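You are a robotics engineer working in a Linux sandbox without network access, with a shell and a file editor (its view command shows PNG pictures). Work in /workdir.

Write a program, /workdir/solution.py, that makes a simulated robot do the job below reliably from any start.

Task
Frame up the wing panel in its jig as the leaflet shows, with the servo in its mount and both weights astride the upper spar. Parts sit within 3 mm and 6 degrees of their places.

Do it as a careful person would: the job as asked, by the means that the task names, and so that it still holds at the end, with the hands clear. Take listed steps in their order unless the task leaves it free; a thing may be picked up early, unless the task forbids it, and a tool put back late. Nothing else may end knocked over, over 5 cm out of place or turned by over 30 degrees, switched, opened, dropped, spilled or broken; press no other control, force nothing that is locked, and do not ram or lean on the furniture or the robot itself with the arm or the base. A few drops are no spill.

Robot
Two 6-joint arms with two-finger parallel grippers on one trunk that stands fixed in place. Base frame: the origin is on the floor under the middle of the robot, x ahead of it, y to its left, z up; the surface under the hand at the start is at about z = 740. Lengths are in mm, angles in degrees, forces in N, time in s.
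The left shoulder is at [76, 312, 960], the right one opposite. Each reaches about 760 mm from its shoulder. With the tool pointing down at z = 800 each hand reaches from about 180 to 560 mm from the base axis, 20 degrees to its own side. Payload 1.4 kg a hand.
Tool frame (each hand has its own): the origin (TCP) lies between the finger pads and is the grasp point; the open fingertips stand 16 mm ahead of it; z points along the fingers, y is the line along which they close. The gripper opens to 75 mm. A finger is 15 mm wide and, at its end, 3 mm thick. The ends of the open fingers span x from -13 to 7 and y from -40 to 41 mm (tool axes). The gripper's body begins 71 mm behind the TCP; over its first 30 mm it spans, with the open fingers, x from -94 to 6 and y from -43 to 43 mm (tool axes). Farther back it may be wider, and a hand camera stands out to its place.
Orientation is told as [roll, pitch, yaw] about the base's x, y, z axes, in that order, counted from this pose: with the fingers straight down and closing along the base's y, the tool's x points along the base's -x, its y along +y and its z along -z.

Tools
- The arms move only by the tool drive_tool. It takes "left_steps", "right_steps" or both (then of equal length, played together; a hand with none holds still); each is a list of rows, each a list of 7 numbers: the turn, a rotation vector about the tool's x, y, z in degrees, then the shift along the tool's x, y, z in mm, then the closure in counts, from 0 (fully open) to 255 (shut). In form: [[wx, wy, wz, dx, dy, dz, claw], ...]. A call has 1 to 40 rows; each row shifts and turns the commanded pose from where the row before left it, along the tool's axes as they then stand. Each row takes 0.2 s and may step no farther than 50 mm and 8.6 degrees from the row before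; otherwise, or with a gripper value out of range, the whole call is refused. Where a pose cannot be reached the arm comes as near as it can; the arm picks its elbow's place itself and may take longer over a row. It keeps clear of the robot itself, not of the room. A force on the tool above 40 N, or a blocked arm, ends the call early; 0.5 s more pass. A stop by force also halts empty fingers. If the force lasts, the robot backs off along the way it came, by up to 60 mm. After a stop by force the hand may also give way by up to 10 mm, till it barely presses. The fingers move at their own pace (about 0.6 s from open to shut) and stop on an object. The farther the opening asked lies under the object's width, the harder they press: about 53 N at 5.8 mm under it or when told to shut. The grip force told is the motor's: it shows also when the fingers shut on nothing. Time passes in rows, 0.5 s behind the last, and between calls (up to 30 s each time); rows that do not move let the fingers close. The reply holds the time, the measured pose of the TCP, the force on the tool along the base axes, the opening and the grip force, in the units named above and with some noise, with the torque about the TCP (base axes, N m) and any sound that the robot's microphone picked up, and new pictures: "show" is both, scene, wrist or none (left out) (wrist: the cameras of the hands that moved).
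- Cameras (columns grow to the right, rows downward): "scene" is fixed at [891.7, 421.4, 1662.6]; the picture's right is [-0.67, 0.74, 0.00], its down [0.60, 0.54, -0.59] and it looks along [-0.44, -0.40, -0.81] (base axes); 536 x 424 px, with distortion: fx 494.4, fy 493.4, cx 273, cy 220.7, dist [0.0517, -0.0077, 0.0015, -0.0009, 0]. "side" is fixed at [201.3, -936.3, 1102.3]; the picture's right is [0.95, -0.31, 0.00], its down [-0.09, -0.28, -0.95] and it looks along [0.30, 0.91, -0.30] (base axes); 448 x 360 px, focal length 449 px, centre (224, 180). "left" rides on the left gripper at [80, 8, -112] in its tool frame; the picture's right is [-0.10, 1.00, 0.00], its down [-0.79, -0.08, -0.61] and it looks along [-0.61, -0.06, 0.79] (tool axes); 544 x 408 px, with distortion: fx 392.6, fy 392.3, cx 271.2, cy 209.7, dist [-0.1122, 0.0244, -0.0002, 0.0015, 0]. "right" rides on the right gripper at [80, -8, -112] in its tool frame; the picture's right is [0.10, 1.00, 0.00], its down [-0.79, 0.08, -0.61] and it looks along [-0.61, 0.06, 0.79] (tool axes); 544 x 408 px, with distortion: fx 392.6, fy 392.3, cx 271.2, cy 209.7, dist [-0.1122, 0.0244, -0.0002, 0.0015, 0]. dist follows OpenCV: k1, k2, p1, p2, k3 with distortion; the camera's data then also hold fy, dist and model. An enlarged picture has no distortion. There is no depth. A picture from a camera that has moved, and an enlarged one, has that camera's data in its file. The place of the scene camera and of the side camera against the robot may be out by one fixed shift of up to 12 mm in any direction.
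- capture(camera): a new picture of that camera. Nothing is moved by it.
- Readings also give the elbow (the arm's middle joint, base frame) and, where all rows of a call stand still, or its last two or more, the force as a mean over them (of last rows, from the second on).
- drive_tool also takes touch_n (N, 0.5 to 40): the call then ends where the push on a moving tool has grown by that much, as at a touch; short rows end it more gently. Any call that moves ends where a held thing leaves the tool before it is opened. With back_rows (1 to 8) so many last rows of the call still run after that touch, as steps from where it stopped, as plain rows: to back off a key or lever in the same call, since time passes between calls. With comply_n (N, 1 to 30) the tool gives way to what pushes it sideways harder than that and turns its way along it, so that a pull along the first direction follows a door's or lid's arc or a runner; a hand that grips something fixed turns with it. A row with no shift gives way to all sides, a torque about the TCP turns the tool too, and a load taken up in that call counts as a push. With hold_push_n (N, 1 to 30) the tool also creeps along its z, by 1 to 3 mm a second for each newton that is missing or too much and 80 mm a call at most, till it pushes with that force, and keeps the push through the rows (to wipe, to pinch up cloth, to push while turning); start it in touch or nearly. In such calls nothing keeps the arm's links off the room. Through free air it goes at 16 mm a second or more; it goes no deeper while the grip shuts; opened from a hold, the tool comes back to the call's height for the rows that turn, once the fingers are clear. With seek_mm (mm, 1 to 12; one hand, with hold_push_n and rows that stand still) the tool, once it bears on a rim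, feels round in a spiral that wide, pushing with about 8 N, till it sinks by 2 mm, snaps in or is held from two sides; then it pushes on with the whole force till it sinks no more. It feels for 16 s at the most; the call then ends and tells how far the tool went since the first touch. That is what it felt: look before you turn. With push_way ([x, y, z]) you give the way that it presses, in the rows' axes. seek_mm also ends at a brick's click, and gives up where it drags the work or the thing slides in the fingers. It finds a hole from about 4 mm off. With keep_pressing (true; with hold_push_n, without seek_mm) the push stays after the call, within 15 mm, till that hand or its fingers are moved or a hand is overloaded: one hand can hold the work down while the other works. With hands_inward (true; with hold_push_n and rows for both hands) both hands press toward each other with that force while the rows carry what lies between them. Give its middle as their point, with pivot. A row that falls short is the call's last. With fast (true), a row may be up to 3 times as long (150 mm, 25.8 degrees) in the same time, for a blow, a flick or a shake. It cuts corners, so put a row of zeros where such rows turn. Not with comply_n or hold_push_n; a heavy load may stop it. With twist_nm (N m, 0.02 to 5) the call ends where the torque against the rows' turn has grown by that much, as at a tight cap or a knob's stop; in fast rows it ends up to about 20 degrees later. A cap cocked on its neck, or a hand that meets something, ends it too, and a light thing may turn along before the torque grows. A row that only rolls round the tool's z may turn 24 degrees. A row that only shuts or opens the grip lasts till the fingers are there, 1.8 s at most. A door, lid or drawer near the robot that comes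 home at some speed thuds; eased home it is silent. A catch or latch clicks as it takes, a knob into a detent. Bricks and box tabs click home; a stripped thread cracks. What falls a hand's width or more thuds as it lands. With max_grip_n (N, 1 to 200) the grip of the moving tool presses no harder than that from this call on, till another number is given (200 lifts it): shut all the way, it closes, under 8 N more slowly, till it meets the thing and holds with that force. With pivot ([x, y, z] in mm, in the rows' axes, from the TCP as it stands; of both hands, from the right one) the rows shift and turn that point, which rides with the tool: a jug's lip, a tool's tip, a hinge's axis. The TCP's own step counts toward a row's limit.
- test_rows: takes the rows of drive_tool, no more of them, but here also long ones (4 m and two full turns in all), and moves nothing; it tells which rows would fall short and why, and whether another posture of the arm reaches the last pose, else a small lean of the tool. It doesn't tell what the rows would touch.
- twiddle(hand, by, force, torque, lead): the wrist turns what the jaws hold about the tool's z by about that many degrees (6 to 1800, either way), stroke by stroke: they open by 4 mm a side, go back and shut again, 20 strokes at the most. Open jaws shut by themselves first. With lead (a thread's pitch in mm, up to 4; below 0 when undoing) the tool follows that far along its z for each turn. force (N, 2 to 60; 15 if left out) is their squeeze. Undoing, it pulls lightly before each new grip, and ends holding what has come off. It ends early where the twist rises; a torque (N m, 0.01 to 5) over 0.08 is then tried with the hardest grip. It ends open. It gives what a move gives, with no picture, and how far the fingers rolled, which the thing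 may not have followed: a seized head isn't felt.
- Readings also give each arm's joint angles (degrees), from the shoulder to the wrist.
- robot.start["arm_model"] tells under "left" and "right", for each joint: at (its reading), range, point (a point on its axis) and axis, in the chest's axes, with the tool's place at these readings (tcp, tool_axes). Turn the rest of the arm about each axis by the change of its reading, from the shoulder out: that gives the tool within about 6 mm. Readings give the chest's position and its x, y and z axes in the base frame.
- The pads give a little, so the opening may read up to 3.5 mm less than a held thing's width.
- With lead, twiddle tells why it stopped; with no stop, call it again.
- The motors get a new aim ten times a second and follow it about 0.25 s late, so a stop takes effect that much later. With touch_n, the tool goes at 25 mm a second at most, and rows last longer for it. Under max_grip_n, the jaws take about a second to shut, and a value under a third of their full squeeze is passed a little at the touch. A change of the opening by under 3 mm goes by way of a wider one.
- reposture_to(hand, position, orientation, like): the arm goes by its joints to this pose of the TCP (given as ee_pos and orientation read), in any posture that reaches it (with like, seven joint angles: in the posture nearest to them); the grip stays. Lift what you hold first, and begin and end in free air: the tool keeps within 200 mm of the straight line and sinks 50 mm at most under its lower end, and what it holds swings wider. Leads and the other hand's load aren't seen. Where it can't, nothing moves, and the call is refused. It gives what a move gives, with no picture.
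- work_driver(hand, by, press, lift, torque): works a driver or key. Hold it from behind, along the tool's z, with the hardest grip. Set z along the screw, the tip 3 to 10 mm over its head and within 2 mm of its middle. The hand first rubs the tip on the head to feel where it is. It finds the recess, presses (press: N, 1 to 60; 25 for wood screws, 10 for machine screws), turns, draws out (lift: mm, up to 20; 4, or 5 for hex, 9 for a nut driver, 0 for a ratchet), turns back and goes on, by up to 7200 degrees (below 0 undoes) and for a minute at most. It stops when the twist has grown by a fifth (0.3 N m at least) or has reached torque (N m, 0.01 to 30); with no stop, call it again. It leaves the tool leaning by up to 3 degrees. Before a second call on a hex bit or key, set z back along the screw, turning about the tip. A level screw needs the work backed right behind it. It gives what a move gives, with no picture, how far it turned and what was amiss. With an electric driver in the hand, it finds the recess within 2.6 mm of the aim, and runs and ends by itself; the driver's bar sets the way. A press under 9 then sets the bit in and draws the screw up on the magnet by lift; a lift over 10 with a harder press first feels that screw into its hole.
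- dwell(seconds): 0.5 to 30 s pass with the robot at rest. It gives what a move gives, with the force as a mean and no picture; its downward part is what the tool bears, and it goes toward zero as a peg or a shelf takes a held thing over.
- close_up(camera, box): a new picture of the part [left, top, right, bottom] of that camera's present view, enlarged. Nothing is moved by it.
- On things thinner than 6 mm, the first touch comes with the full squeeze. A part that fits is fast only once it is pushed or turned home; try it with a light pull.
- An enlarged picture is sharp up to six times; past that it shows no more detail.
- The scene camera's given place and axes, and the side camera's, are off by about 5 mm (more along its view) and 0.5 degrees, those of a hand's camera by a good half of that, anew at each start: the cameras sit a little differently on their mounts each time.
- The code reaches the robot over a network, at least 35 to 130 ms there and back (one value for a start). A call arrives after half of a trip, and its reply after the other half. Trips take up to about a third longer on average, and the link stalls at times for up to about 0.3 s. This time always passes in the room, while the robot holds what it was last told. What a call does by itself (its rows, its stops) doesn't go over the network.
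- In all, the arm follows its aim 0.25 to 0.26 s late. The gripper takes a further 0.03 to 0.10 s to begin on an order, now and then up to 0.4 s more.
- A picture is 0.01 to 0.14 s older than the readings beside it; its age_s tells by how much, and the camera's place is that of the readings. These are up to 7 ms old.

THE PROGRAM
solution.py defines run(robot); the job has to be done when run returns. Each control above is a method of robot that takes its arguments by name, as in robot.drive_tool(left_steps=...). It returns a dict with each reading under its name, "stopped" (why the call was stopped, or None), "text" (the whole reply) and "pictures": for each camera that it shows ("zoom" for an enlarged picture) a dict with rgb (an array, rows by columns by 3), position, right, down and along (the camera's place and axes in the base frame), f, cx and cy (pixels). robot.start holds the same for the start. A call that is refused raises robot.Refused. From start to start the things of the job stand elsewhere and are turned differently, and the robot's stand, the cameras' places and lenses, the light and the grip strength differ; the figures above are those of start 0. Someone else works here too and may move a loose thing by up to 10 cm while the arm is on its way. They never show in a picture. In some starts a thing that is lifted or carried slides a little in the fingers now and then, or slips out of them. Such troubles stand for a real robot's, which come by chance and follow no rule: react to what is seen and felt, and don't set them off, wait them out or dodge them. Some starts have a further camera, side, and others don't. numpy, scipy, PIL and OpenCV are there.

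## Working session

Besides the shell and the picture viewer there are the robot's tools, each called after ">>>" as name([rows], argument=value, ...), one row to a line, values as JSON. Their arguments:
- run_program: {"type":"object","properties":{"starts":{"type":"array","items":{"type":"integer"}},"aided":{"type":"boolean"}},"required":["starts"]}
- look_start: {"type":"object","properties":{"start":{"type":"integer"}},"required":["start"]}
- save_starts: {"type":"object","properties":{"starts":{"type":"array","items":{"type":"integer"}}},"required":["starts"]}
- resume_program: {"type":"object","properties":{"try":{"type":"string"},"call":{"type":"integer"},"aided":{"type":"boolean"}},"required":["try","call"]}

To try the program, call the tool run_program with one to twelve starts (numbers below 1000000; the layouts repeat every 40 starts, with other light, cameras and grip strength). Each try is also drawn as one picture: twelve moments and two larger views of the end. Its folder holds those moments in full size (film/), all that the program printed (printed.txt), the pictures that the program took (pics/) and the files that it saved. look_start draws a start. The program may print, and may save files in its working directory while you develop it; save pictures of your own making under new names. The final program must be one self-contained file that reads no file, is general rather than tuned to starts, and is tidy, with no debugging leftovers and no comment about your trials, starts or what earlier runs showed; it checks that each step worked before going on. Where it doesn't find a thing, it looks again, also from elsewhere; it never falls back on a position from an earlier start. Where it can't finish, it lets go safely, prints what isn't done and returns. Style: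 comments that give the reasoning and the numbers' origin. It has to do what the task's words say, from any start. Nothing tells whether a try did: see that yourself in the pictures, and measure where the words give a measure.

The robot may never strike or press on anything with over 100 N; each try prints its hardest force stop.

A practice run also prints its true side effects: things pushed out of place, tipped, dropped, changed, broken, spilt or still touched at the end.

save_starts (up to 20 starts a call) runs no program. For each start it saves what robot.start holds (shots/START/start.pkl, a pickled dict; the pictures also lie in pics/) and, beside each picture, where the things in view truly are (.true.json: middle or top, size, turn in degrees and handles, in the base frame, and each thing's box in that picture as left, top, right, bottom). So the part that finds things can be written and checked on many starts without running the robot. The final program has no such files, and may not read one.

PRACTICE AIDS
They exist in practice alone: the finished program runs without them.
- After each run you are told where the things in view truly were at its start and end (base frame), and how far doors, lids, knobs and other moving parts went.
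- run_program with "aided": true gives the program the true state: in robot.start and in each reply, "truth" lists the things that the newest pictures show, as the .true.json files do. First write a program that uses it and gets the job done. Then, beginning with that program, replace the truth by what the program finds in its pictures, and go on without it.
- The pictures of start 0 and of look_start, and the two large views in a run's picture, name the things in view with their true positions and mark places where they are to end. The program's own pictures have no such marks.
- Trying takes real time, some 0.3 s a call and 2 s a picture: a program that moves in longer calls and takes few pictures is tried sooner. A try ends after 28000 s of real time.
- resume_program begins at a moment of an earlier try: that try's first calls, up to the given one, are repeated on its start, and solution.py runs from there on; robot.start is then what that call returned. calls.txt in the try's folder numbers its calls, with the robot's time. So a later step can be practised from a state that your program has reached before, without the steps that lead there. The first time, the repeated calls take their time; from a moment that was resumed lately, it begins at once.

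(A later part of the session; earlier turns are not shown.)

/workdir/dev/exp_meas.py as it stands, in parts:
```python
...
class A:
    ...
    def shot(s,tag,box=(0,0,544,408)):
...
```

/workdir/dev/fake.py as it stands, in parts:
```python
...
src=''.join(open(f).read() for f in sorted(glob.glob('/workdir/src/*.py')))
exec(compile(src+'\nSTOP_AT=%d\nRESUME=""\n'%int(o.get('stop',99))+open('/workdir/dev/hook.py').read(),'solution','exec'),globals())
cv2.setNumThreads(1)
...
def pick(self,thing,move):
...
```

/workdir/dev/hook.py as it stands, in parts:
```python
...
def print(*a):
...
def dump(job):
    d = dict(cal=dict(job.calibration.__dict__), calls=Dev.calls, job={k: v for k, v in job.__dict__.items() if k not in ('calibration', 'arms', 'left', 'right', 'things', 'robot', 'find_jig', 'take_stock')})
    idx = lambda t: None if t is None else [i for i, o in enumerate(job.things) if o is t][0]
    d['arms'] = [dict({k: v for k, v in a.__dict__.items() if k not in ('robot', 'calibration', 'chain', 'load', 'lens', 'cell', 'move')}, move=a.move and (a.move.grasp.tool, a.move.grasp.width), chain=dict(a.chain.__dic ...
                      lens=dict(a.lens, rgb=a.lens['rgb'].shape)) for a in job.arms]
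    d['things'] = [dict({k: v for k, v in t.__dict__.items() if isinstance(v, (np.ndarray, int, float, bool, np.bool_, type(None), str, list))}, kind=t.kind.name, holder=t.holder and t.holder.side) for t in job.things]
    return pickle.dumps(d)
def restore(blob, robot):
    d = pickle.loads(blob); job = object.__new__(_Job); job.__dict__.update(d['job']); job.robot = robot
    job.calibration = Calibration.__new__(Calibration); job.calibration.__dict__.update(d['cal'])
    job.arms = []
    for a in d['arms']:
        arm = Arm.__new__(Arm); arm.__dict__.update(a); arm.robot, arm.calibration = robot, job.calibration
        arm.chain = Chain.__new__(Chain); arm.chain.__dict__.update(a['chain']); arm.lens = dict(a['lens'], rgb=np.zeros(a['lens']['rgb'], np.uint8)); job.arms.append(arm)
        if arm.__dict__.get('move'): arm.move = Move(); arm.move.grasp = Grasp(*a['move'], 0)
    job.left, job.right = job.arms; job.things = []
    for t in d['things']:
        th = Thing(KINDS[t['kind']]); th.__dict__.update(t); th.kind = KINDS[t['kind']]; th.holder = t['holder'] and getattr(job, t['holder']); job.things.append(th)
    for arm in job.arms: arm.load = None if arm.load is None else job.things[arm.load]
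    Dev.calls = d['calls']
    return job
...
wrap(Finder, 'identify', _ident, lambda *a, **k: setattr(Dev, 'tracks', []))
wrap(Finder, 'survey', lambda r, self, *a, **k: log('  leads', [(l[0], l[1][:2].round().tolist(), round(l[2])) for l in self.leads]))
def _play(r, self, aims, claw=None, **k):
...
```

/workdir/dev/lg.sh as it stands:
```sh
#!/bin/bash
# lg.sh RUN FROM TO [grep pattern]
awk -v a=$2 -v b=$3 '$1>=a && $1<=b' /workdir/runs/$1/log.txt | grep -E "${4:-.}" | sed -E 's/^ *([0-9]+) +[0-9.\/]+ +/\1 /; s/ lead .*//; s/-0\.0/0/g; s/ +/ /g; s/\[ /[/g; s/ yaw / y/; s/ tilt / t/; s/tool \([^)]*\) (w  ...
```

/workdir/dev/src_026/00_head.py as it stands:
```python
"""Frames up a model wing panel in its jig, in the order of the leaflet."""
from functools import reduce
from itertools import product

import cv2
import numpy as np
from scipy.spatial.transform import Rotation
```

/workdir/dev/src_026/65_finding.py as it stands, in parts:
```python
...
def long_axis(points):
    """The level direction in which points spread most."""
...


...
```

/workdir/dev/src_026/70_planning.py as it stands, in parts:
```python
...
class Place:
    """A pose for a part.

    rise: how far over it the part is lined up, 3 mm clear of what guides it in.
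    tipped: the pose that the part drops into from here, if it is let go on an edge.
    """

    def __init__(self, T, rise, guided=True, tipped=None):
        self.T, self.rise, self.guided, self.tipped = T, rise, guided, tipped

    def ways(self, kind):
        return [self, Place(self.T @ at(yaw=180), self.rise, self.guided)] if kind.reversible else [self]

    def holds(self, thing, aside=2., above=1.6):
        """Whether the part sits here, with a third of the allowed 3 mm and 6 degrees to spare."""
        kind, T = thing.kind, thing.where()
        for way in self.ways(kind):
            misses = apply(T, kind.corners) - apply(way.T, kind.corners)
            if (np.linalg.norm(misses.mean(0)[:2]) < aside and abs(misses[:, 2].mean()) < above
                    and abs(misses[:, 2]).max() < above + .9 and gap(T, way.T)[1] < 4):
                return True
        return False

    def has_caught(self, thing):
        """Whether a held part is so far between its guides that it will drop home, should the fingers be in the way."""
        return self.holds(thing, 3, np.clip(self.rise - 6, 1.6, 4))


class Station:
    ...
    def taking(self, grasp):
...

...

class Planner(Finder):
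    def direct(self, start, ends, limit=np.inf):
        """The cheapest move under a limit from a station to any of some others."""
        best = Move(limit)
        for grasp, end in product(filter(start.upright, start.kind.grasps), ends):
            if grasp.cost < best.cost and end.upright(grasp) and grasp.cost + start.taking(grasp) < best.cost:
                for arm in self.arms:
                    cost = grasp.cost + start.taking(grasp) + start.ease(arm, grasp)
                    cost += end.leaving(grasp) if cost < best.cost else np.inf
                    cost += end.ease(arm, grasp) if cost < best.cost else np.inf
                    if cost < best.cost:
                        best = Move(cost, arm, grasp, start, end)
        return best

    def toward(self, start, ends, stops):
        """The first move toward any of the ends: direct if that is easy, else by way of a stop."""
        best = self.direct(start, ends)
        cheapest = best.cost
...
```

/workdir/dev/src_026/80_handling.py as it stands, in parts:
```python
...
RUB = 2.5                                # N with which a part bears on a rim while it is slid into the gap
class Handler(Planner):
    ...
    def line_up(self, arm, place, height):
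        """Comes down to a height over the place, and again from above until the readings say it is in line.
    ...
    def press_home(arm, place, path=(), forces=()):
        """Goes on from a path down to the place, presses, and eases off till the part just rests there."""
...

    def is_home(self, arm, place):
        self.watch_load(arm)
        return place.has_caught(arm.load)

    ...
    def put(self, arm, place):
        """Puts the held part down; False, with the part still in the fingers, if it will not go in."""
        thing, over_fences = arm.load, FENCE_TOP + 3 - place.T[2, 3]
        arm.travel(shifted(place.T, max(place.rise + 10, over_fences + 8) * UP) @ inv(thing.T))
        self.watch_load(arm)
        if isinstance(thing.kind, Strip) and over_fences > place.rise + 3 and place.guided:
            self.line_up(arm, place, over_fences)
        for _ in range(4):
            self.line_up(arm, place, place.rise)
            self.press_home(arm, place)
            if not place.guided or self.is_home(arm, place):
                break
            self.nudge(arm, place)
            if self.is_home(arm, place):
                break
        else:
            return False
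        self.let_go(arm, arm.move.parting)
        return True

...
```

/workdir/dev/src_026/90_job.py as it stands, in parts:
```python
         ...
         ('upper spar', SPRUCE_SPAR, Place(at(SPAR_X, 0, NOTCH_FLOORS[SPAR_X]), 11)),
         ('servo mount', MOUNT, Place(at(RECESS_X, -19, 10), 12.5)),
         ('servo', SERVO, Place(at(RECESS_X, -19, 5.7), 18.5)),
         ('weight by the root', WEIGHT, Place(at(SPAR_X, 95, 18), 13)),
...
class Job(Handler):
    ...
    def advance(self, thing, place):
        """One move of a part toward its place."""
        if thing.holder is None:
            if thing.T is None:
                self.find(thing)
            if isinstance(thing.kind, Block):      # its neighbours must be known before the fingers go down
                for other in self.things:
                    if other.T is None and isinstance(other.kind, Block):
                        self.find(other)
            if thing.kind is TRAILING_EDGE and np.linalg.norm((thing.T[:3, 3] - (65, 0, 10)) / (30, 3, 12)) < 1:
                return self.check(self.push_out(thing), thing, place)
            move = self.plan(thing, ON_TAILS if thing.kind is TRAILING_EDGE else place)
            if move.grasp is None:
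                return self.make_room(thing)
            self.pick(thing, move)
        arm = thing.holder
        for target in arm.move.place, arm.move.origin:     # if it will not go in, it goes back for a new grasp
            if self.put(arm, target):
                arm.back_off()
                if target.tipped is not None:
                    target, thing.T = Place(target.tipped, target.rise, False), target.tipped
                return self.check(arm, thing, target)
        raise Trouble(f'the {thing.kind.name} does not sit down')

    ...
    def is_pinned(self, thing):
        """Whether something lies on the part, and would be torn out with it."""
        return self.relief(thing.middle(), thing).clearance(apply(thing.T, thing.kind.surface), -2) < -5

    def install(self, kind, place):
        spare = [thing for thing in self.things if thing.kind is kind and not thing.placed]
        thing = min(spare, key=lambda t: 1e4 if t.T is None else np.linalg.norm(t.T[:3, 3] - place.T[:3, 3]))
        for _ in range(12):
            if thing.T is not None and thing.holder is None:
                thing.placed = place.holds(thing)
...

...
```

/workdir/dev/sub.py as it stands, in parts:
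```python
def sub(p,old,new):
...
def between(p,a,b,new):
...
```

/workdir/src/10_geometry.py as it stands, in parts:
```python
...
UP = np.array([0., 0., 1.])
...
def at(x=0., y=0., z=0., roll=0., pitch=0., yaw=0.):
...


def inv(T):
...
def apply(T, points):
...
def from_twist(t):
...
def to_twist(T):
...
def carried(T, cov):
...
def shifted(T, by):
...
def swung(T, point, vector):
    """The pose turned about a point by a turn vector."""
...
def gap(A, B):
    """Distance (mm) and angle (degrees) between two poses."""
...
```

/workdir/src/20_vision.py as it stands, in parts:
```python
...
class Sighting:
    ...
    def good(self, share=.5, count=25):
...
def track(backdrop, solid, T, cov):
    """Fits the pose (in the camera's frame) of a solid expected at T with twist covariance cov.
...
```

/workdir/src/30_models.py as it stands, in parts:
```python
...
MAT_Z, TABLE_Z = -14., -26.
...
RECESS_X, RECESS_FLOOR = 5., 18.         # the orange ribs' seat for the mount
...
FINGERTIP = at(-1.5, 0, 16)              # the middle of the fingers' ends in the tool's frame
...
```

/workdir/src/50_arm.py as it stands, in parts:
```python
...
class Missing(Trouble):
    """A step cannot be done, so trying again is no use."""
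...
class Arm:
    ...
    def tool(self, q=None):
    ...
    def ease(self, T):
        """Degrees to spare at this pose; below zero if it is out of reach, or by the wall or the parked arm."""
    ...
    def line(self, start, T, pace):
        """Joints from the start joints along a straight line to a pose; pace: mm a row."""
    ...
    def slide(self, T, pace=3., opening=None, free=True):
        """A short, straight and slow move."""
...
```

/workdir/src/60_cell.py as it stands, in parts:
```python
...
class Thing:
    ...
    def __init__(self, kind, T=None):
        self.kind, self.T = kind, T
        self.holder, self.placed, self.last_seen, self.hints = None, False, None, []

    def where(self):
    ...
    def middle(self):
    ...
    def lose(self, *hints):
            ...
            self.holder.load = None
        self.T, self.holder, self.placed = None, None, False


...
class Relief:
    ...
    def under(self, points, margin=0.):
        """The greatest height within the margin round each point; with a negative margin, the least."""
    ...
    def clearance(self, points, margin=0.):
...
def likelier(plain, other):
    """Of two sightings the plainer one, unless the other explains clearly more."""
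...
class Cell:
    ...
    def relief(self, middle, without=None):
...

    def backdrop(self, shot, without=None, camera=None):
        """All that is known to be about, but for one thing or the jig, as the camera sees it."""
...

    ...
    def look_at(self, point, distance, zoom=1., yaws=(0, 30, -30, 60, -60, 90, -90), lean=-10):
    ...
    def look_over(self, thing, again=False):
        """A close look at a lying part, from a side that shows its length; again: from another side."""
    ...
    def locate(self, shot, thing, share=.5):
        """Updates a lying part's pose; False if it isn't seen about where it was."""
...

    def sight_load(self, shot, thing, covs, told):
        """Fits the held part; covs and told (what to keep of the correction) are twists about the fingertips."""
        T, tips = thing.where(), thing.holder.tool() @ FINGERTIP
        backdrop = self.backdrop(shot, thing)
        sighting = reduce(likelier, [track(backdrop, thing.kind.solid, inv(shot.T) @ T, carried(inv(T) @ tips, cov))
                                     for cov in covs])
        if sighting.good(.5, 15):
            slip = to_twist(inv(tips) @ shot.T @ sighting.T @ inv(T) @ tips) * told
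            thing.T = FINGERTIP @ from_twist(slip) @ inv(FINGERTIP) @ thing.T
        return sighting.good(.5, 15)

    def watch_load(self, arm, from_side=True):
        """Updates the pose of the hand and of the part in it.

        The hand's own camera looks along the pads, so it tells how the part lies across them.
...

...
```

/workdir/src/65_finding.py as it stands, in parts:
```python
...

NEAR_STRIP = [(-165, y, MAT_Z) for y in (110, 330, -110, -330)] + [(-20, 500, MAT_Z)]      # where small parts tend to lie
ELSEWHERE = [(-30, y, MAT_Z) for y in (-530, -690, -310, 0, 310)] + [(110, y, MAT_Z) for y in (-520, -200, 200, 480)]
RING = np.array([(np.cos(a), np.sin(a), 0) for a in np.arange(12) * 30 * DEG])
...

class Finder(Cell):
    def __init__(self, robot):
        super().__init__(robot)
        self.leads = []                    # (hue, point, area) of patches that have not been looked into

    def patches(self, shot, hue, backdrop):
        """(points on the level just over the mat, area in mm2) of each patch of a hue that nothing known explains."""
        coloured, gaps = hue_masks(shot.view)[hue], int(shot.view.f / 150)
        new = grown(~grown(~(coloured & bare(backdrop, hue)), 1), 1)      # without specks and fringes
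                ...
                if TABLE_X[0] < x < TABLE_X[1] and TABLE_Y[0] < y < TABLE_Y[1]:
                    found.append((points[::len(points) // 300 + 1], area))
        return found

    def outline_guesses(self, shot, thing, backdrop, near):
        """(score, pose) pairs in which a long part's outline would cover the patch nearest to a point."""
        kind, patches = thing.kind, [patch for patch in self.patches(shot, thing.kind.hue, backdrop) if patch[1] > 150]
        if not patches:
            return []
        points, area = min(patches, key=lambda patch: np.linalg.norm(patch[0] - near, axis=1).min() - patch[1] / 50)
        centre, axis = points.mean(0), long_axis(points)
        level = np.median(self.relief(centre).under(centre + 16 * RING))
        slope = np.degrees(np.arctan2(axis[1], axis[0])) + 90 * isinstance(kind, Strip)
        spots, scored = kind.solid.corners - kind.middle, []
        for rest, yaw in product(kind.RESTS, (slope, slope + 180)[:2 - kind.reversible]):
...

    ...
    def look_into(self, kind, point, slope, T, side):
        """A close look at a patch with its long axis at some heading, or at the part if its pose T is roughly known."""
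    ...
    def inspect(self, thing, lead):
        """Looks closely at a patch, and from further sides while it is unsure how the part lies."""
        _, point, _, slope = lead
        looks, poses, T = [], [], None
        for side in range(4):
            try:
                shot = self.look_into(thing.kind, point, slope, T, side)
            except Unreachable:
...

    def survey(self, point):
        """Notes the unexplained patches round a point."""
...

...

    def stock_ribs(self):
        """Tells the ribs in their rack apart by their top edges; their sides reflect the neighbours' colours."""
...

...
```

```bash
cd /workdir && dev/lg.sh 026_start44 555 700 'PLAN|play|load side|NUDGE|is_home ->|locate|PRINT' | cut -c1-130
```

```text
555 play r 11 tool (-170.0 -61.7 14.0|-0.2 -1.4 91.5) w 52.8 F [-0.2 0.1 1.4] 
556 locate r weight T 0.93 86 [80|80] (-170.6 -61.4 -13.7|1.4 0.2 1.3) 
557 play r 3 tool (-170.7 -62.0 13.5|-0.2 -1.3 91.6) w 35.7 F [1.6 0.9 1.7] 
559 play r 69 w 35.9 F [0.4 0.2 -1.8] held (-23.4 -133.2 42.3|0.1 0.3 -180.0)
561 load side T 0.66 47 [23|15] (-22.7 -133.2 42.5|-0.7 -0.1 179.5) slid [0.7 -0.7 -0.3] 
562 play r 7 w 35.9 F [-1.1 0.5 -1.7] held (-24.5 -132.6 31.1|0.2 0 -180.0)
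564 play r 6 w 35.9 F [0.1 0.3 -1.7] held (-24.9 -133.1 32.0|0.0 0.2 179.8)
565 play r 15 w 35.9 F [-3.3 -0.7 2.7] held (-26.1 -131.9 18.0|0.0 0.0 -179.9)
567 load side T 0.73 33 [-10|21] (-24.9 -137.2 9.6|12.4 0.1 -179.7) slid [-12.4 -1.8 8.5] 
567 is_home -> False
567 NUDGE
568 play r 25 w 35.9 F [-0.9 0.2 -2.6] held (-28.4 -130.9 12.7|-0.2 -0.8 179.8)
570 load side T 0.84 27 [-27|22] (-26.8 -129.7 21.2|-13.8 -0.8 179.7) slid [13.6 -0.6 -8.7] 
570 is_home -> False
571 play r 12 w 35.9 F [-0.6 -0.2 -1.3] held (-26.0 -132.1 31.8|-0.1 0.0 179.8)
573 play r 6 w 35.9 F [0.6 -0.5 -1. ] held (-24.9 -132.6 31.8|-0.1 0.0 180.0)
574 play r 15 w 35.9 F [0.7 0.3 2.7] held (-25.8 -132.3 17.9|0.1 -0.1 -179.9)
576 load side T 0.81 35 [-10|27] (-25.5 -136.4 9.4|11.9 -0.5 -179.9) slid [-11.8 -1.1 8.7] 
576 is_home -> False
576 NUDGE
577 play r 25 w 35.9 F [2.3 0.3 -1.8] held (-27.4 -133.2 12.4|-0.1 -0.7 179.8)
579 load side T 0.84 27 [-29|22] (-27.0 -131.4 19.8|-14.2 -0.6 180.0) slid [14.2 -1.8 -8. ] 
579 is_home -> False
580 play r 13 w 35.9 F [0.7 -0.6 -0.3] held (-24.9 -134.0 30.3|0.2 0.2 179.9)
582 play r 7 w 35.9 F [-0.6 0.3 -1.1] held (-24.9 -132.2 31.2|0 0.1 -179.7)
583 play r 15 w 35.9 F [-2.6 -0.4 2.1] held (-25.9 -132.6 17.7|0 -0.4 179.9)
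585 load side T 0.81 35 [7|27] (-24.9 -135.8 9.1|12.3 0.5 -179.3) slid [-12.3 -0.3 9.1] 
585 is_home -> False
585 NUDGE
586 play r 25 w 35.9 F [2. -0.3 -2.3] held (-27.7 -134.7 12.2|0.4 -0.7 179.6)
588 load side T 0.58 26 [-15|7] (-27.0 -140.8 15.7|23.1 -1.3 179.7) slid [-22.7 2.7 -2.7] 
588 is_home -> False
589 play r 14 w 35.9 F [-0.9 0. -0.3] held (-26.1 -132.8 31.4|0.0 -0.3 179.9)
591 play r 15 w 35.9 F [4.2 -1.1 2.5] held (-25.9 -131.9 18.0|0 0.1 -179.8)
593 load side False 0.44 24 [-20|-7] (-25.9 -133.0 17.9|-0.1 -0.1 -179.5) slid [0. -0. -0.] 
593 PRINT the weight is not seen in the fingers
594 play r 9 w 35.9 F [-0.2 -0.1 -3.1] held (-26.8 -132.8 58.7|-0.3 -0.4 -179.4)
595 play r 6 w 35.9 F [0.4 0.1 -0.8] held (-26.5 -131.7 41.9|0 -0.3 -179.9)
597 load side T 0.53 34 [-51|4] (-25.4 -132.7 51.3|-10.0 -0.3 179.4) slid [10.1 3.3 -9.5] 
598 play r 11 w 35.9 F [0.2 0.4 -0.8] held (-26.0 -131.9 31.8|0.0 -0.1 179.8)
600 play r 6 w 35.9 F [-4.6 -0.3 -0.1] held (-26.1 -131.8 31.9|-0.2 -0.2 179.9)
601 play r 6 w 35.9 F [0. -0.2 -0.6] held (-25.0 -133.8 32.0|0.0 0 180.0)
602 play r 15 w 35.9 F [-0.6 0.2 3.7] held (-24.7 -131.6 26.0|-0.4 0.1 -179.9)
604 load side T 0.81 26 [-17|20] (-24.5 -129.4 23.6|-20.9 0.1 -179.8) slid [20.5 -0.9 3.5] 
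604 is_home -> False
604 NUDGE
605 play r 24 w 35.9 F [0.3 -1.1 2.9] held (-26.0 -135.7 18.4|1.0 -0.1 -179.8)
607 load side T 0.75 30 [-2|20] (-25.3 -141.2 9.3|14.1 -0.1 179.7) slid [-13. -1.6 9.3] 
607 is_home -> False
608 play r 18 w 35.9 F [0.8 0.5 -0.9] held (-24.9 -132.5 29.8|-0.3 -0.1 -180.0)
610 play r 7 w 35.9 F [1.8 -0.1 0.2] held (-23.6 -131.4 30.8|0.0 0.1 -179.9)
611 play r 7 w 35.9 F [-0.1 0.3 -0.7] held (-24.6 -133.5 31.6|0.2 0.1 179.8)
612 play r 15 w 35.9 F [-5.5 0.6 0.8] held (-28.5 -133.4 11.8|0.3 -0.6 -179.9)
614 load side T 0.78 25 [-14|18] (-27.1 -132.9 21.1|-14.3 -0.6 179.9) slid [14.7 -1.2 -9.1] 
614 is_home -> False
614 NUDGE
615 play r 22 w 35.9 F [0.5 -1. 2. ] held (-24.1 -133.7 18.0|0.2 0.1 -180.0)
617 load side T 0.76 32 [-5|22] (-23.3 -137.9 9.3|12.3 0.5 -179.8) slid [-12.1 -1.1 9.3] 
617 is_home -> False
618 play r 18 w 35.9 F [0.2 -0.3 -0.9] held (-25.0 -132.7 30.0|0.3 0 179.9)
620 play r 14 w 35.9 F [5.7 -0.9 0.5] held (-27.1 -134.4 11.7|0.4 -0.5 -180.0)
622 load side T 0.85 22 [-13|18] (-26.8 -132.3 19.6|-14.5 -0.7 179.9) slid [14.9 -1.2 -8.3] 
622 is_home -> False
622 NUDGE
623 play r 21 w 35.9 F [-1.1 -0.3 1.1] held (-24.7 -133.3 17.4|0.2 0 -179.9)
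625 load side T 0.74 32 [6|21] (-23.6 -137.9 9.1|11.8 -0.1 179.6) slid [-11.6 -0.3 9.2] 
625 is_home -> False
626 play r 18 w 35.9 F [0.4 -0.4 -2.3] held (-25.0 -132.6 30.5|0 0.2 -179.9)
628 play r 7 w 35.9 F [0.8 0. -1. ] held (-24.1 -131.9 32.5|-0.3 0.1 179.9)
629 play r 6 w 35.9 F [-0.7 -0.1 -1.3] held (-24.7 -133.2 30.8|0 0.1 179.9)
630 play r 15 w 35.9 F [-2. 0.7 -2.7] held (-28.5 -136.7 10.2|0.7 -0.9 179.9)
632 load side T 0.80 32 [-26|24] (-27.2 -143.8 13.1|22.9 -0.8 180.0) slid [-22.2 0.9 -1.9] 
632 is_home -> False
632 NUDGE
633 play r 23 w 35.9 F [-2.5 1.1 -0.9] held (-27.0 -133.0 16.7|-0.2 -0.5 180.0)
635 load side T 0.62 24 [-21|9] (-25.6 -128.6 25.5|-30.6 -0.4 180.0) slid [30.5 -1.2 -7.9] 
635 is_home -> False
637 play r 67 w 35.9 F [-0.4 0.1 -0.7] held (-171.5 -62.9 37.2|1.1 0.4 1.1)
639 load side T 0.84 57 [46|46] (-172.7 -62.9 36.1|2.8 0.7 0.7) slid [-1.8 -1.3 1.1] 
640 play r 21 w 35.9 F [-0.8 -0.1 -2.3] held (-170.1 -60.7 -2.9|1.5 0.3 1.2)
642 play r 13 w 35.9 F [-2.1 -0.8 2.3] held (-171.4 -60.9 -12.9|1.2 0.1 1.4)
643 play r 3 tool (-170.7 -64.0 15.0|0.0 -0.6 91.6) w 52.8 F [-0.9 -1.1 0.1] 
644 play r 8 tool (-170.0 -63.1 45.8|-0.2 -0.8 91.7) w 52.8 F [1.1 -0.3 -1.2] 
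645 locate l weight T 0.92 84 [77|66] (-171.6 -62.8 -13.8|0.3 0.0 0.8) 
645 PLAN weight right tip [0. 0. 12.] from (-171.6 -64.4 14.2|0.0 -0.3 90.8) to (-25.0 -131.5 46.0|0.0 0.0 -90.0) cost 0.7 final T
646 play r 13 tool (-171.5 -64.3 38.1|0.0 -0.2 91.0) w 52.8 F [-0.3 0.5 0. ] 
647 locate r weight T 0.92 71 [65|65] (-170.8 -62.2 -14.4|1.3 0 1.2) 
648 play r 11 tool (-171.0 -64.8 13.1|0.1 -1.2 91.2) w 52.8 F [-0.6 0.2 0.3] 
649 locate r weight T 0.94 89 [83|83] (-170.4 -61.7 -14.6|1.6 0 1.0) 
650 play r 3 tool (-171.1 -64.5 13.2|0.0 -1.1 91.0) w 35.9 F [-3.2 -1. -0.3] 
652 play r 69 w 35.9 F [-0.5 -0.4 -1.2] held (-25.1 -132.8 40.4|0.2 0 -179.6)
654 load side T 0.68 50 [27|30] (-24.6 -132.5 42.1|-0.8 0.2 -179.4) slid [0.9 -0. -1.3] 
655 play r 7 w 35.9 F [-0.4 0. -1.8] held (-25.4 -132.9 30.6|-0.1 0.0 -179.9)
657 play r 7 w 35.9 F [-0.7 0.1 -1.4] held (-26.0 -132.8 30.9|0.1 -0.1 -179.9)
658 play r 7 w 35.9 F [-1.3 -0.3 -0.8] held (-25.6 -132.7 31.6|0.0 0 -180.0)
659 play r 15 w 35.9 F [-1.2 0.3 3.4] held (-25.5 -133.3 17.9|0.0 0 179.9)
661 load side T 0.79 33 [-14|24] (-24.9 -135.9 9.5|12.2 0.4 -179.5) slid [-12.1 -1.2 8.6] 
661 is_home -> False
661 NUDGE
662 play r 25 w 35.9 F [-1.1 0.6 -1.5] held (-26.9 -133.9 12.3|0.1 -0.6 179.8)
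664 load side T 0.85 23 [-28|19] (-26.1 -132.8 20.7|-13.7 -0.7 179.8) slid [13.7 -1.1 -8.7] 
664 is_home -> False
665 play r 12 w 35.9 F [-1.1 -0.4 -1.8] held (-24.4 -133.0 31.2|0.0 0.2 -179.8)
667 play r 6 w 35.9 F [-4.7 -0.4 -1.5] held (-25.0 -132.0 29.8|-0.1 0.0 -179.9)
668 play r 7 w 35.9 F [0.9 0. -1.7] held (-24.9 -133.9 30.6|-0.2 0.2 179.8)
669 play r 7 w 35.9 F [-3. -0.8 -1.4] held (-25.5 -133.5 31.5|0.1 -0.1 179.9)
670 play r 15 w 35.9 F [-0.7 -0.5 1.7] held (-26.5 -132.6 17.9|-0.1 -0.2 -179.9)
672 load side T 0.75 30 [-5|20] (-25.3 -137.1 9.1|12.4 0.4 -179.0) slid [-12.5 -1.4 9.3] 
672 is_home -> False
672 NUDGE
673 play r 25 w 35.9 F [-2.4 0.5 -2.7] held (-27.4 -133.7 11.5|0.1 -0.7 179.9)
675 load side T 0.87 20 [-18|17] (-26.7 -132.2 20.5|-11.0 -1.1 179.2) slid [11.1 -0.3 -9.6] 
675 is_home -> False
676 play r 12 w 35.9 F [0.2 0.1 -1.2] held (-25.5 -132.1 32.4|0.0 0 -179.9)
678 play r 16 w 35.9 F [-0.7 -0.2 3.8] held (-25.8 -133.0 17.7|0.2 0 -179.9)
680 load side T 0.76 31 [4|21] (-25.2 -136.8 9.1|11.8 0.3 -179.5) slid [-11.6 -1.4 9.2] 
680 is_home -> False
680 NUDGE
681 play r 25 w 35.9 F [-1.9 0.2 -1.7] held (-27.7 -132.4 12.0|-0.1 -0.6 179.9)
683 load side T 0.87 20 [-27|17] (-26.8 -131.4 20.6|-11.2 -0.7 179.8) slid [11.1 -0.6 -9.3] 
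683 is_home -> False
684 play r 12 w 35.9 F [-3.7 -0.4 -0.8] held (-26.0 -132.5 30.7|-0.3 0 -180.0)
686 play r 6 w 35.9 F [0.9 -0.1 -0.8] held (-24.0 -133.6 31.6|0.2 0.1 179.9)
687 play r 6 w 35.9 F [-0.5 -0.4 -1.3] held (-25.7 -132.8 30.8|0 0.1 -179.9)
688 play r 15 w 35.9 F [-1.3 -0.1 3.7] held (-25.4 -132.0 18.1|0 -0.2 -179.9)
690 load side T 0.95 18 [-13|17] (-25.1 -133.8 16.7|0.1 -0.1 180.0) slid [-0.1 -0.7 1.4] 
690 is_home -> T
691 play r 3 tool (-25.4 -130.4 45.3|-0.1 -0.2 -90.0) w 52.8 F [-1.1 0.4 -0.2] 
692 play r 8 tool (-25.6 -130.4 74.3|0 -0.2 -89.9) w 52.8 F [0.1 0. -1.1] 
693 locate l weight T 0.76 62 [42|37] (-25.6 -131.9 17.7|0.2 -0.4 -179.4) 
695 play r 57 tool (-149.8 -399.4 169.9|0.3 -40.0 42.8) w 74.7 F [1. -0.7 0.7] 
696 locate r leading edge T 0.91 155 [139|150] (-81.5 0.4 0.3|0.1 1.2 -0.4) TRUE [-81. 1. 6.] y-90.0 t0 off [0.4 0.6 -0.6]
697 locate r trailing edge T 0.97 96 [93|94] (88.5 0 0.0|0.0 -0.7 0) TRUE [89. 0. 4.] y-90.0 t0 off [0.6 0. 0.1]
698 locate r carbon spar T 0.65 135 [63|77] (-55.2 -0.4 17.0|0.0 0.0 -0.3) TRUE [-55. 1. 20.] y90.0 t0 off [0.2 1.4 0. ]
699 locate r carbon spar T 0.68 61 [32|29] (31.9 -0.3 13.5|0.0 -0.1 -0.2) TRUE [32. 1. 17.] y90.0 t0 off [0.1 1.3 0.5]
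700 locate r servo False 0.55 12 [2|4] (4.2 -19.4 5.5|0.1 -0.4 0.5) TRUE [5. -19. 15.] y-90.0 t0 off [0.9 0.4 -3.9]
```

```bash
cd /workdir && cat > /tmp/e.py <<'EOF'
exec(open('/workdir/dev/sub.py').read())
# --- tilted entry
sub('70_planning.py','''    tipped: the pose that the part drops into from here, if it is let go on an edge.
    """

    def __init__(self, T, rise, guided=True, tipped=None):
        self.T, self.rise, self.guided, self.tipped = T, rise, guided, tipped

    def ways(self, kind):
        return [self, Place(self.T @ at(yaw=180), self.rise, self.guided)] if kind.reversible else [self]
''','''    tipped: the pose that the part drops into from here, if it is let go on an edge.
    snug: it is a close fit in both x and y, without a chamfer.
    """

    def __init__(self, T, rise, guided=True, tipped=None, snug=False):
        self.T, self.rise, self.guided, self.tipped, self.snug = T, rise, guided, tipped, snug

    def ways(self, kind):
        return [self] + [Place(self.T @ at(yaw=180), self.rise, self.guided, snug=self.snug)] * kind.reversible
''')
sub('90_job.py',"Place(at(RECESS_X, -19, 10), 12.5))","Place(at(RECESS_X, -19, 10), 11.5, snug=True))")
sub('90_job.py',"Place(at(RECESS_X, -19, 5.7), 18.5))","Place(at(RECESS_X, -19, 5.7), 18.5, snug=True))")
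sub('80_handling.py','''    def is_home(self, arm, place):''','''    def tilt_in(self, arm, place):
        """Enters a snug place corner first.  Its walls line the part up as it is pushed against them and righted.

        The far edges are raised by 3.3 mm: that catches the walls surely, and more would wedge the servo.
        """
        thing, rim = arm.load, shifted(place.T, (place.rise - 3) * UP)
        corners = thing.kind.solid.corners
        half = abs(corners[corners[:, 2] == 0]).max(0)

        def entering(way, share, aside, depth):
            vector = np.cross(UP, way * np.arcsin(3.3 / np.maximum(2 * half, 3.3)))
            return shifted(swung(rim, rim[:3, 3] + way * half, vector * share), -way * aside - depth * UP)

        def stages(way):
            """(pose, sideways push): inside the rim, against the walls, righted."""
            return [(entering(way, *stage), push) for stage, push in (((1, 3, 2), 0), ((1, .5, 3), RUB), ((0, 0, 5), RUB))]

        # It leans toward the nose, where the ribs' walls are higher, and to the side that suits the arm.
        way = max((np.array([-1., side, 0]) for side in (1, -1)), key=lambda w: arm.ease(entering(w, 1, 3, 0) @ inv(thing.T)))
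        below = rim[2, 3] + 6 - thing.where()[2, 3]
        if below > 0:                      # straight out before it is tilted again
            arm.slide(shifted(arm.tool(), below * UP))
        self.line_up(arm, Place(entering(way, 1, 3, 0), 0, False), 4)
        path, forces, force = [arm.q], [], 0 * UP
        for T, push in stages(way):
            first, force = force, way * push - RUB * UP
            for share in np.arange(1, 7) / 6:
                A = arm.tool(path[-1])
                path += arm.line(path[-1], A @ from_twist(to_twist(inv(A) @ T @ inv(thing.T)) / (7 - 6 * share)), 20)
                forces.append(first + (force - first) * share)
        self.press_home(arm, place, path[1:], forces)

    def is_home(self, arm, place):''')
sub('80_handling.py','''            self.line_up(arm, place, place.rise)
            self.press_home(arm, place)
''','''            if place.snug:
                self.tilt_in(arm, place)
            else:
                self.line_up(arm, place, place.rise)
                self.press_home(arm, place)
''')
EOF
python3 /tmp/e.py; grep -n "def line" -A10 src/50_arm.py
```

```text
129:    def line(self, start, T, pace):
130-        """Joints from the start joints along a straight line to a pose; pace: mm a row."""
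131-        A, path = self.tool(start), [start]
132-        twist, rows = to_twist(inv(A) @ T), int(gap(A, T)[0] / pace) + 1
133-        for share in np.arange(1, rows + 1) / rows:
134-            path.append(self.joints_for(A @ from_twist(twist * share), path[-1]))
135-            if path[-1] is None:
136-                raise Unreachable(f'the {self.side} arm cannot reach {T[:3, 3].round()}')
137-        return path[1:]
138-
139-    def crossing(self, start, goal, pace):
```

```bash
cd /workdir && cat > /tmp/e.py <<'EOF'
exec(open('/workdir/dev/sub.py').read())
between('80_handling.py','    def tilt_in(','    def is_home(','''    def tilt_in(self, arm, place):
        """Enters a snug place corner first.  Its walls line the part up as it is pushed against them and righted."""
        thing, rim = arm.load, shifted(place.T, (place.rise - 3) * UP)
        corners = thing.kind.solid.corners
        half = abs(corners[corners[:, 2] == 0]).max(0)

        def entering(way, lift, aside, depth):
            """The low corner lies aside of its own and under the rim, with the far edges lifted over it."""
            vector = np.cross(UP, way * lift / np.maximum(2 * half, 1))
            return shifted(swung(rim, rim[:3, 3] + way * half, vector), -way * aside - depth * UP)

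        # Rows of lift, aside, depth, push and press.  A lift of 3.3 mm catches the walls; more would wedge the servo.
        stages = (3.3, 3, -4, 0, 0), (3.3, 3, 2, 0, RUB), (3.3, .5, 3, RUB, RUB), (0, 0, 5, RUB, RUB)
        # It leans toward the nose, where the ribs' walls are higher, and to the side that suits the arm.
        way = max(np.array([(-1., 1, 0), (-1, -1, 0)]), key=lambda way: arm.ease(entering(way, 3.3, 3, 0) @ inv(thing.T)))
        below = rim[2, 3] + 6 - thing.where()[2, 3]
        if below > 0:                      # straight out before it is tilted again
            arm.slide(shifted(arm.tool(), below * UP))
        self.line_up(arm, Place(entering(way, 3.3, 3, 0), 0, False), 4)
        path, forces = [arm.q], []
        for first, last in zip(stages, stages[1:]):
            for *stage, push, press in np.linspace(first, last, 7)[1:]:
                path += arm.line(path[-1], entering(way, *stage) @ inv(thing.T), 20)
                forces.append(way * push - UP * press)
        self.press_home(arm, place, path[1:], forces)

''')
# --- slips must be possible
between('60_cell.py','    def sight_load(','    def watch_load(','''    def sight_load(self, shot, thing, covs, told):
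        """Fits the held part; covs and told (what to keep of the correction) are twists about the fingertips."""
        T, tips = thing.where(), thing.holder.tool() @ FINGERTIP
        backdrop = self.backdrop(shot, thing)
        sighting, *wider = [track(backdrop, thing.kind.solid, inv(shot.T) @ T, carried(inv(T) @ tips, cov)) for cov in covs]
        for other in wider:                # it cannot have slid into something solid
            if likelier(sighting, other) is other and self.depth(thing, shot.T @ other.T) < 2.5:
                sighting = other
        if sighting.good(.5, 15):
            slip = to_twist(inv(tips) @ shot.T @ sighting.T @ inv(T) @ tips) * told
            thing.T = FINGERTIP @ from_twist(slip) @ inv(FINGERTIP) @ thing.T
        return sighting.good(.5, 15)

''')
sub('60_cell.py','''    def backdrop(self, shot, without=None, camera=None):''','''    def depth(self, thing, T):
        """How far a part at some pose lies under the tops of other things."""
        return -self.relief(apply(T, thing.kind.middle), thing).clearance(apply(T, thing.kind.surface), -2)

    def backdrop(self, shot, without=None, camera=None):''')
sub('90_job.py',"return self.relief(thing.middle(), thing).clearance(apply(thing.T, thing.kind.surface), -2) < -5","return self.depth(thing, thing.T) > 5")
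sub('00_head.py',"from functools import reduce\n","")
EOF
python3 /tmp/e.py; grep -n "reduce(" src/*.py; grep -n "STEP" runs/026_start{40,41,43,44,47,49,51}/log.txt | grep -E "STEP 1[5-7]" | cut -c1-90
```

```text
runs/026_start40/log.txt:671: 346  685.5/1736 STEP 15 servo mount pics 158
runs/026_start40/log.txt:816: 430  887.0/2219 STEP 16 servo pics 196
runs/026_start40/log.txt:878: 458  939.0/2438 STEP 17 weight by the root pics 211
runs/026_start41/log.txt:852: 457  952.6/2226 STEP 15 servo mount pics 206
runs/026_start41/log.txt:982: 540 1183.7/2646 STEP 16 servo pics 242
runs/026_start41/log.txt:1164: 631 1386.3/3289 STEP 17 weight by the root pics 286
runs/026_start43/log.txt:785: 410  854.6/2088 STEP 15 servo mount pics 192
runs/026_start43/log.txt:1009: 556 1263.0/2879 STEP 16 servo pics 264
runs/026_start43/log.txt:1056: 580 1318.4/2996 STEP 17 weight by the root pics 275
runs/026_start44/log.txt:795: 415  814.6/2055 STEP 15 servo mount pics 193
runs/026_start44/log.txt:868: 460  930.5/2272 STEP 16 servo pics 214
runs/026_start44/log.txt:932: 491  991.1/2494 STEP 17 weight by the root pics 229
runs/026_start47/log.txt:773: 403  801.1/2040 STEP 15 servo mount pics 187
runs/026_start47/log.txt:859: 450  913.6/2310 STEP 16 servo pics 210
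runs/026_start47/log.txt:905: 473  962.7/2457 STEP 17 weight by the root pics 221
runs/026_start49/log.txt:729: 375  741.3/1880 STEP 15 servo mount pics 174
runs/026_start49/log.txt:814: 423  861.7/2162 STEP 16 servo pics 195
runs/026_start49/log.txt:881: 457  931.0/2407 STEP 17 weight by the root pics 211
runs/026_start51/log.txt:714: 372  748.9/1909 STEP 15 servo mount pics 170
runs/026_start51/log.txt:804: 427  901.9/2231 STEP 16 servo pics 192
runs/026_start51/log.txt:866: 456  960.8/2463 STEP 17 weight by the root pics 207
```

```bash
cd /workdir && cat > /tmp/e.py <<'EOF'
exec(open('/workdir/dev/sub.py').read())
F='65_finding.py'
between(F,'NEAR_STRIP = ','RING = ','''NEAR_SPOTS = [(-175, y) for y in (110, 330, -110, -330)] + [(-20, 500)]      # the free bench nearest to the robot
FAR_SPOTS = [(-30, y) for y in (-530, -690, -310, 0, 310)] + [(110, y) for y in (-520, -200, 200, 480)]
''')
sub(F,'''class Finder(Cell):
    def __init__(self, robot):
        super().__init__(robot)
        self.leads = []                    # (hue, point, area) of patches that have not been looked into

    def patches(self, shot, hue, backdrop):
        """(points on the level just over the mat, area in mm2) of each patch of a hue that nothing known explains."""
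''','''class Patch:
    """Pixels of one hue, as points on the level just over the mat, with their area in mm2."""

    def __init__(self, hue, points, area):
        self.hue, self.points, self.area = hue, points, area
        self.middle, self.axis = points.mean(0), long_axis(points)
        self.slope = np.degrees(np.arctan2(self.axis[1], self.axis[0]))

    def could_be(self, kind, least):
        """least: the share of the part's long, narrow side that must show.  Shadows are longer and thinner than blocks."""
        short, middling, long = np.sort(kind.size)
        length = np.ptp(self.points @ self.axis)
        return (self.hue == kind.hue and least * short * long < self.area < 5 * middling * long
                and (not isinstance(kind, Block) or length < min(3.5 * long, self.area / least / 8)))


class Finder(Cell):
    def __init__(self, robot):
        super().__init__(robot)
        self.leads = []                    # patches that have not been looked into

    def patches(self, shot, hue, backdrop):
        """The patches of a hue that nothing known explains."""
''')
sub(F,"found.append((points[::len(points) // 300 + 1], area))","found.append(Patch(hue, points[::len(points) // 300 + 1], area))")
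sub(F,'''self.patches(shot, thing.kind.hue, backdrop) if patch[1] > 150]
        if not patches:
            return []
        points, area = min(patches, key=lambda patch: np.linalg.norm(patch[0] - near, axis=1).min() - patch[1] / 50)
        centre, axis = points.mean(0), long_axis(points)
        level = np.median(self.relief(centre).under(centre + 16 * RING))
        slope = np.degrees(np.arctan2(axis[1], axis[0])) + 90 * isinstance(kind, Strip)
''','''self.patches(shot, thing.kind.hue, backdrop) if patch.area > 150]
        if not patches:
            return []
        patch = min(patches, key=lambda patch: np.linalg.norm(patch.points - near, axis=1).min() - patch.area / 50)
        points, area, centre, axis = patch.points, patch.area, patch.middle, patch.axis
        level = np.median(self.relief(centre).under(centre + 16 * RING))
        slope = patch.slope + 90 * isinstance(kind, Strip)
''')
sub(F,'''        _, point, _, slope = lead
        looks, poses, T = [], [], None
''','''        point, looks, poses, T = lead.middle, [], [], None
''')
sub(F,"self.look_into(thing.kind, point, slope, T, side)","self.look_into(thing.kind, point, lead.slope, T, side)")
between(F,'    def survey(','    def stock_ribs(','''    def survey(self, x, y, lean):
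        """Notes the unexplained patches round a point.  Close by, only a steep view gets past the robot's chest."""
        shot = self.look_at((x, y, MAT_Z), 380, lean=lean + 20 * (x < -100))
        backdrop = self.backdrop(shot)
        for hue in sorted({thing.kind.hue for thing in self.things if thing.T is None}):
            self.leads += self.patches(shot, hue, backdrop)

    def follow_leads(self, thing, least):
        """Looks into the patches that could be the part, largest first."""
        kind = thing.kind
        for lead in sorted((lead for lead in self.leads if lead.could_be(kind, least)), key=lambda lead: -lead.area):
            if lead in self.leads:
                others = [other for other in self.leads if other is not lead]
                self.leads = [other for other in others if other.hue != kind.hue or np.linalg.norm(other.middle - lead.middle) > 25]
                if self.inspect(thing, lead):
                    if lead.area > 2.3 * np.sort(kind.size)[1:].prod():      # two weights side by side
                        self.leads.append(lead)
                    return

    def follow_hint(self, thing):
        thing.T, seen = thing.hints.pop(), False
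        try:
            seen = self.locate(self.look_over(thing), thing, .6)
        finally:
            thing.T = thing.T if seen else None

    def find(self, thing):
        """Searches the bench, beginning where the part was last seen, and then once more from other angles."""
        spots = NEAR_SPOTS + FAR_SPOTS if isinstance(thing.kind, Block) else FAR_SPOTS + NEAR_SPOTS
        if thing.last_seen is not None:
            x, y, _ = thing.last_seen
            spots = ([(max(x + ahead, -185), y) for ahead in (20, -70, 110)]
                     + sorted(spots, key=lambda spot: abs(spot[1] - y)))
            self.leads = []
        tries = [(self.follow_hint, thing)] * len(thing.hints) + [(self.follow_leads, thing, .6)]
        for aside, lean in (0, 0), (-70, -30):
            for x, y in spots:
                tries += [(self.survey, x, y + aside, lean), (self.follow_leads, thing, .6)]
            tries += [(self.follow_leads, thing, .15)]
        thing.sought = True
        for action, *arguments in tries:
            if thing.T is None:
                try:
                    action(*arguments)
                except Trouble as trouble:
                    print(trouble)
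        return thing.T is not None

''')
sub('60_cell.py',"self.holder, self.placed, self.last_seen, self.hints = None, False, None, []","self.holder, self.placed, self.last_seen, self.hints, self.sought = None, False, None, [], False")
sub('60_cell.py',"self.T, self.holder, self.placed = None, None, False","self.T, self.holder, self.placed, self.sought = None, None, False, False")
sub('90_job.py','''            if thing.T is None:
                self.find(thing)
            if isinstance(thing.kind, Block):      # its neighbours must be known before the fingers go down
                for other in self.things:
                    if other.T is None and isinstance(other.kind, Block):
                        self.find(other)
''','''            if thing.T is None and not self.find(thing):
                raise Missing(f'the {thing.kind.name} was not found')
            if isinstance(thing.kind, Block):      # its neighbours should be known before the fingers go down
                for other in self.things:
                    if other.T is None and isinstance(other.kind, Block) and not other.sought:
                        self.find(other)
''')
# --- failed moves
sub('70_planning.py','''class Planner(Finder):
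    def direct(''','''class Planner(Finder):
    def __init__(self, robot):
        super().__init__(robot)
        self.failures = []                 # moves that have gone wrong in the present step

    def doubt(self, arm, grasp):
        """What has failed is likely to fail again, so grasps like it cost more."""
        return sum(3 * (1 + (move.arm is arm)) for move in self.failures if gap(move.grasp.tool, grasp.tool)[1] < 20)

    def direct(''')
sub('70_planning.py',"cost = grasp.cost + start.taking(grasp) + start.ease(arm, grasp)\n","cost = grasp.cost + self.doubt(arm, grasp) + start.taking(grasp) + start.ease(arm, grasp)\n")
sub('dev/hook.py'.replace('dev/','../dev/'),"[(l[0], l[1][:2].round().tolist(), round(l[2])) for l in self.leads]","[(l.hue, l.middle[:2].round().tolist(), round(l.area), round(np.ptp(l.points @ l.axis))) for l in self.leads]")
EOF
python3 /tmp/e.py; grep -n "leads\|patches" dev/*.py | grep -v "hook\|exp_" | head
```

```text
(no output)
```

```bash
cd /workdir && cat > /tmp/e.py <<'EOF'
exec(open('/workdir/dev/sub.py').read())
between('70_planning.py','        self.failures = []','    def direct(','''        self.tried = []                    # the moves of the present step

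    def doubt(self, start, arm, grasp):
        """If the part is back where a move began, that move has failed, and those like it may fail too."""
        return sum(2 + 2 * (move.arm is arm) for move in self.tried
                   if gap(move.origin.T, start.T)[0] < 8 and gap(move.grasp.tool, grasp.tool)[1] < 20)

''')
sub('70_planning.py',"self.doubt(arm, grasp)","self.doubt(start, arm, grasp)")
sub('90_job.py','''            self.pick(thing, move)
''','''            self.tried.append(move)
            self.pick(thing, move)
''')
sub('90_job.py','''        for _ in range(12):
''','''        self.tried = []
        for _ in range(12):
''')
EOF
python3 /tmp/e.py; sed -i "s/'things', 'robot', 'find_jig', 'take_stock')/'things', 'robot', 'find_jig', 'take_stock', 'tried', 'leads')/; s/job.__dict__.update(d\['job'\]); job.robot = robot/job.__dict__.update(d['job']); job.robot = robot; job.tried = []; job.leads = []/" dev/hook.py
python3 dev/build.py && (python3 dev/fake.py 467 -60 name=0 seed=3 skip=15 side=1 > /tmp/f0.txt 2>&1 & python3 dev/fake.py 417 -110 name=1 seed=2 skip=15 weight=-222,30,-13,90,0,30 > /tmp/f1.txt 2>&1; wait); cat /tmp/f0.txt /tmp/f1.txt; dev/sm.sh fake
```

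```text
[610] the mount would not go in
[612] Not done: servo mount, servo, weight by the root, weight by the tip
calls 612 pics 318 t 1256 real 159
in place: 15 of 19
[693] the mount would not go in
[695] Not done: servo mount, servo, weight by the root, weight by the tip
calls 695 pics 357 t 1503 real 134
in place: 15 of 19
== fake0: 21 S15;21 FIND;29 FIND;31 FIND;33 FIND;70 NH;73 NH;74 TEXT SIM load scrapes;77 TEXT SIM load scrapes;79 NH;82 NH;83 TEXT SIM load scrapes;88 NH;91 NH;92 TEXT SIM load scrapes;97 NH;100 NH;100 put -> False;101 TEXT SIM load scrapes;122 NH;125 NH;126 TEXT SIM load scrapes;131 NH;134 NH;135 TEXT SIM load scrapes;140 NH;143 NH;149 NH;152 NH;152 put -> False;153 TEXT SIM load scrapes;174 NH;177 NH;181 TEXT SIM load scrapes;183 NH;186 NH;187 TEXT SIM load scrapes;192 NH;195 NH;201 NH;204 NH;204 put -> False;211 TEXT SIM fingers hit;212 TEXT SIM fingers hit;228 NH;231 NH;237 NH;240 NH;246 NH;249 NH;255 NH;258 NH;258 put -> False;259 TEXT SIM load scrapes;265 TEXT SIM fingers hit;282 NH;285 NH;291 NH;294 NH;300 NH;303 NH;309 NH;312 NH;312 put -> False;313 TEXT SIM load scrapes;356 NH;359 NH;360 TEXT SIM load scrapes;365 NH;368 NH;369 TEXT SIM load scrapes;372 TEXT SIM load scrapes;374 NH;377 NH;378 TEXT SIM load scrapes;383 NH;386 NH;386 put -> False;387 TEXT SIM load scrapes;410 NH;413 NH;414 TEXT SIM load scrapes;419 NH;422 NH;423 TEXT SIM load scrapes;428 NH;431 NH;435 TEXT SIM load scrapes;437 NH;440 NH;440 put -> False;441 TEXT SIM load scrapes;462 TEXT SIM fingers hit;464 NH;465 TEXT SIM fingers hit;467 NH;468 TEXT SIM fingers hit;473 NH;476 NH;477 TEXT SIM load scrapes;480 TEXT SIM fingers hit;482 NH;483 TEXT SIM fingers hit;485 NH;486 TEXT SIM fingers hit;491 NH;494 NH;494 put -> False;495 TEXT SIM load scrapes;517 NH;520 NH;521 TEXT SIM load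 scrapes;522 TEXT SIM load scrapes;526 NH;529 NH;530 TEXT SIM load scrapes;535 NH;538 NH;539 TEXT SIM load scrapes;544 NH;547 NH;547 put -> False;548 TEXT SIM load scrapes;569 TEXT SIM load scrapes;571 NH;574 NH;575 TEXT SIM load scrapes;580 NH;583 NH;584 TEXT SIM load scrapes;587 TEXT SIM fingers hit;589 NH;590 TEXT SIM fingers hit;592 NH;593 TEXT SIM load scrapes;596 TEXT SIM fingers hit;598 NH;599 TEXT SIM fingers hit;601 NH;601 put -> False;602 TEXT SIM load scrapes;610 the mount would not go in;612 NOT DONE;
== fake1: 21 S15;21 FIND;29 FIND;32 FIND;34 FIND;150 NH;153 NH;159 NH;162 NH;168 NH;171 NH;172 TEXT SIM load scrapes;177 NH;180 NH;180 put -> False;181 TEXT SIM load scrapes;202 NH;205 NH;206 TEXT SIM load scrapes;211 NH;214 NH;215 TEXT SIM load scrapes;220 NH;223 NH;229 NH;232 NH;232 put -> False;233 TEXT SIM load scrapes;252 TEXT SIM load scrapes;254 NH;257 NH;258 TEXT SIM load scrapes;261 TEXT SIM load scrapes;263 NH;266 NH;267 TEXT SIM load scrapes;272 NH;275 NH;276 TEXT SIM load scrapes;281 NH;284 NH;284 put -> False;291 TEXT SIM fingers hit;310 NH;313 NH;319 NH;322 NH;328 NH;331 NH;337 NH;340 NH;340 put -> False;365 NH;368 NH;374 NH;377 NH;378 TEXT SIM load scrapes;383 NH;386 NH;387 TEXT SIM load scrapes;392 NH;395 NH;395 put -> False;417 NH;420 NH;426 NH;429 NH;430 TEXT SIM load scrapes;435 NH;438 NH;439 TEXT SIM load scrapes;444 NH;447 NH;447 put -> False;448 TEXT SIM load scrapes;469 NH;472 NH;473 TEXT SIM load scrapes;474 TEXT SIM load scrapes;476 TEXT SIM load scrapes;478 NH;481 NH;482 TEXT SIM load scrapes;483 TEXT SIM load scrapes;485 TEXT SIM load scrapes;487 NH;490 NH;491 TEXT SIM load scrapes;494 TEXT SIM load scrapes;496 NH;499 NH;499 put -> False;500 TEXT SIM load scrapes;506 TEXT SIM fingers hit;539 NH;542 NH;543 TEXT SIM load scrapes;548 NH;551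 NH;552 TEXT SIM load scrapes;557 NH;560 NH;561 TEXT SIM load scrapes;566 NH;569 NH;569 put -> False;570 TEXT SIM load scrapes;576 TEXT SIM fingers hit;577 TEXT SIM fingers hit;595 NH;598 NH;599 TEXT SIM load scrapes;600 TEXT SIM load scrapes;604 NH;607 NH;608 TEXT SIM load scrapes;613 NH;616 NH;617 TEXT SIM load scrapes;622 NH;625 NH;625 put -> False;626 TEXT SIM load scrapes;633 TEXT SIM fingers hit;634 TEXT SIM fingers hit;651 NH;654 NH;655 TEXT SIM load scrapes;660 NH;663 NH;664 TEXT SIM load scrapes;669 NH;672 NH;678 NH;681 NH;681 put -> False;682 TEXT SIM load scrapes;689 TEXT SIM fingers hit;693 the mount would not go in;695 NOT DONE;
```

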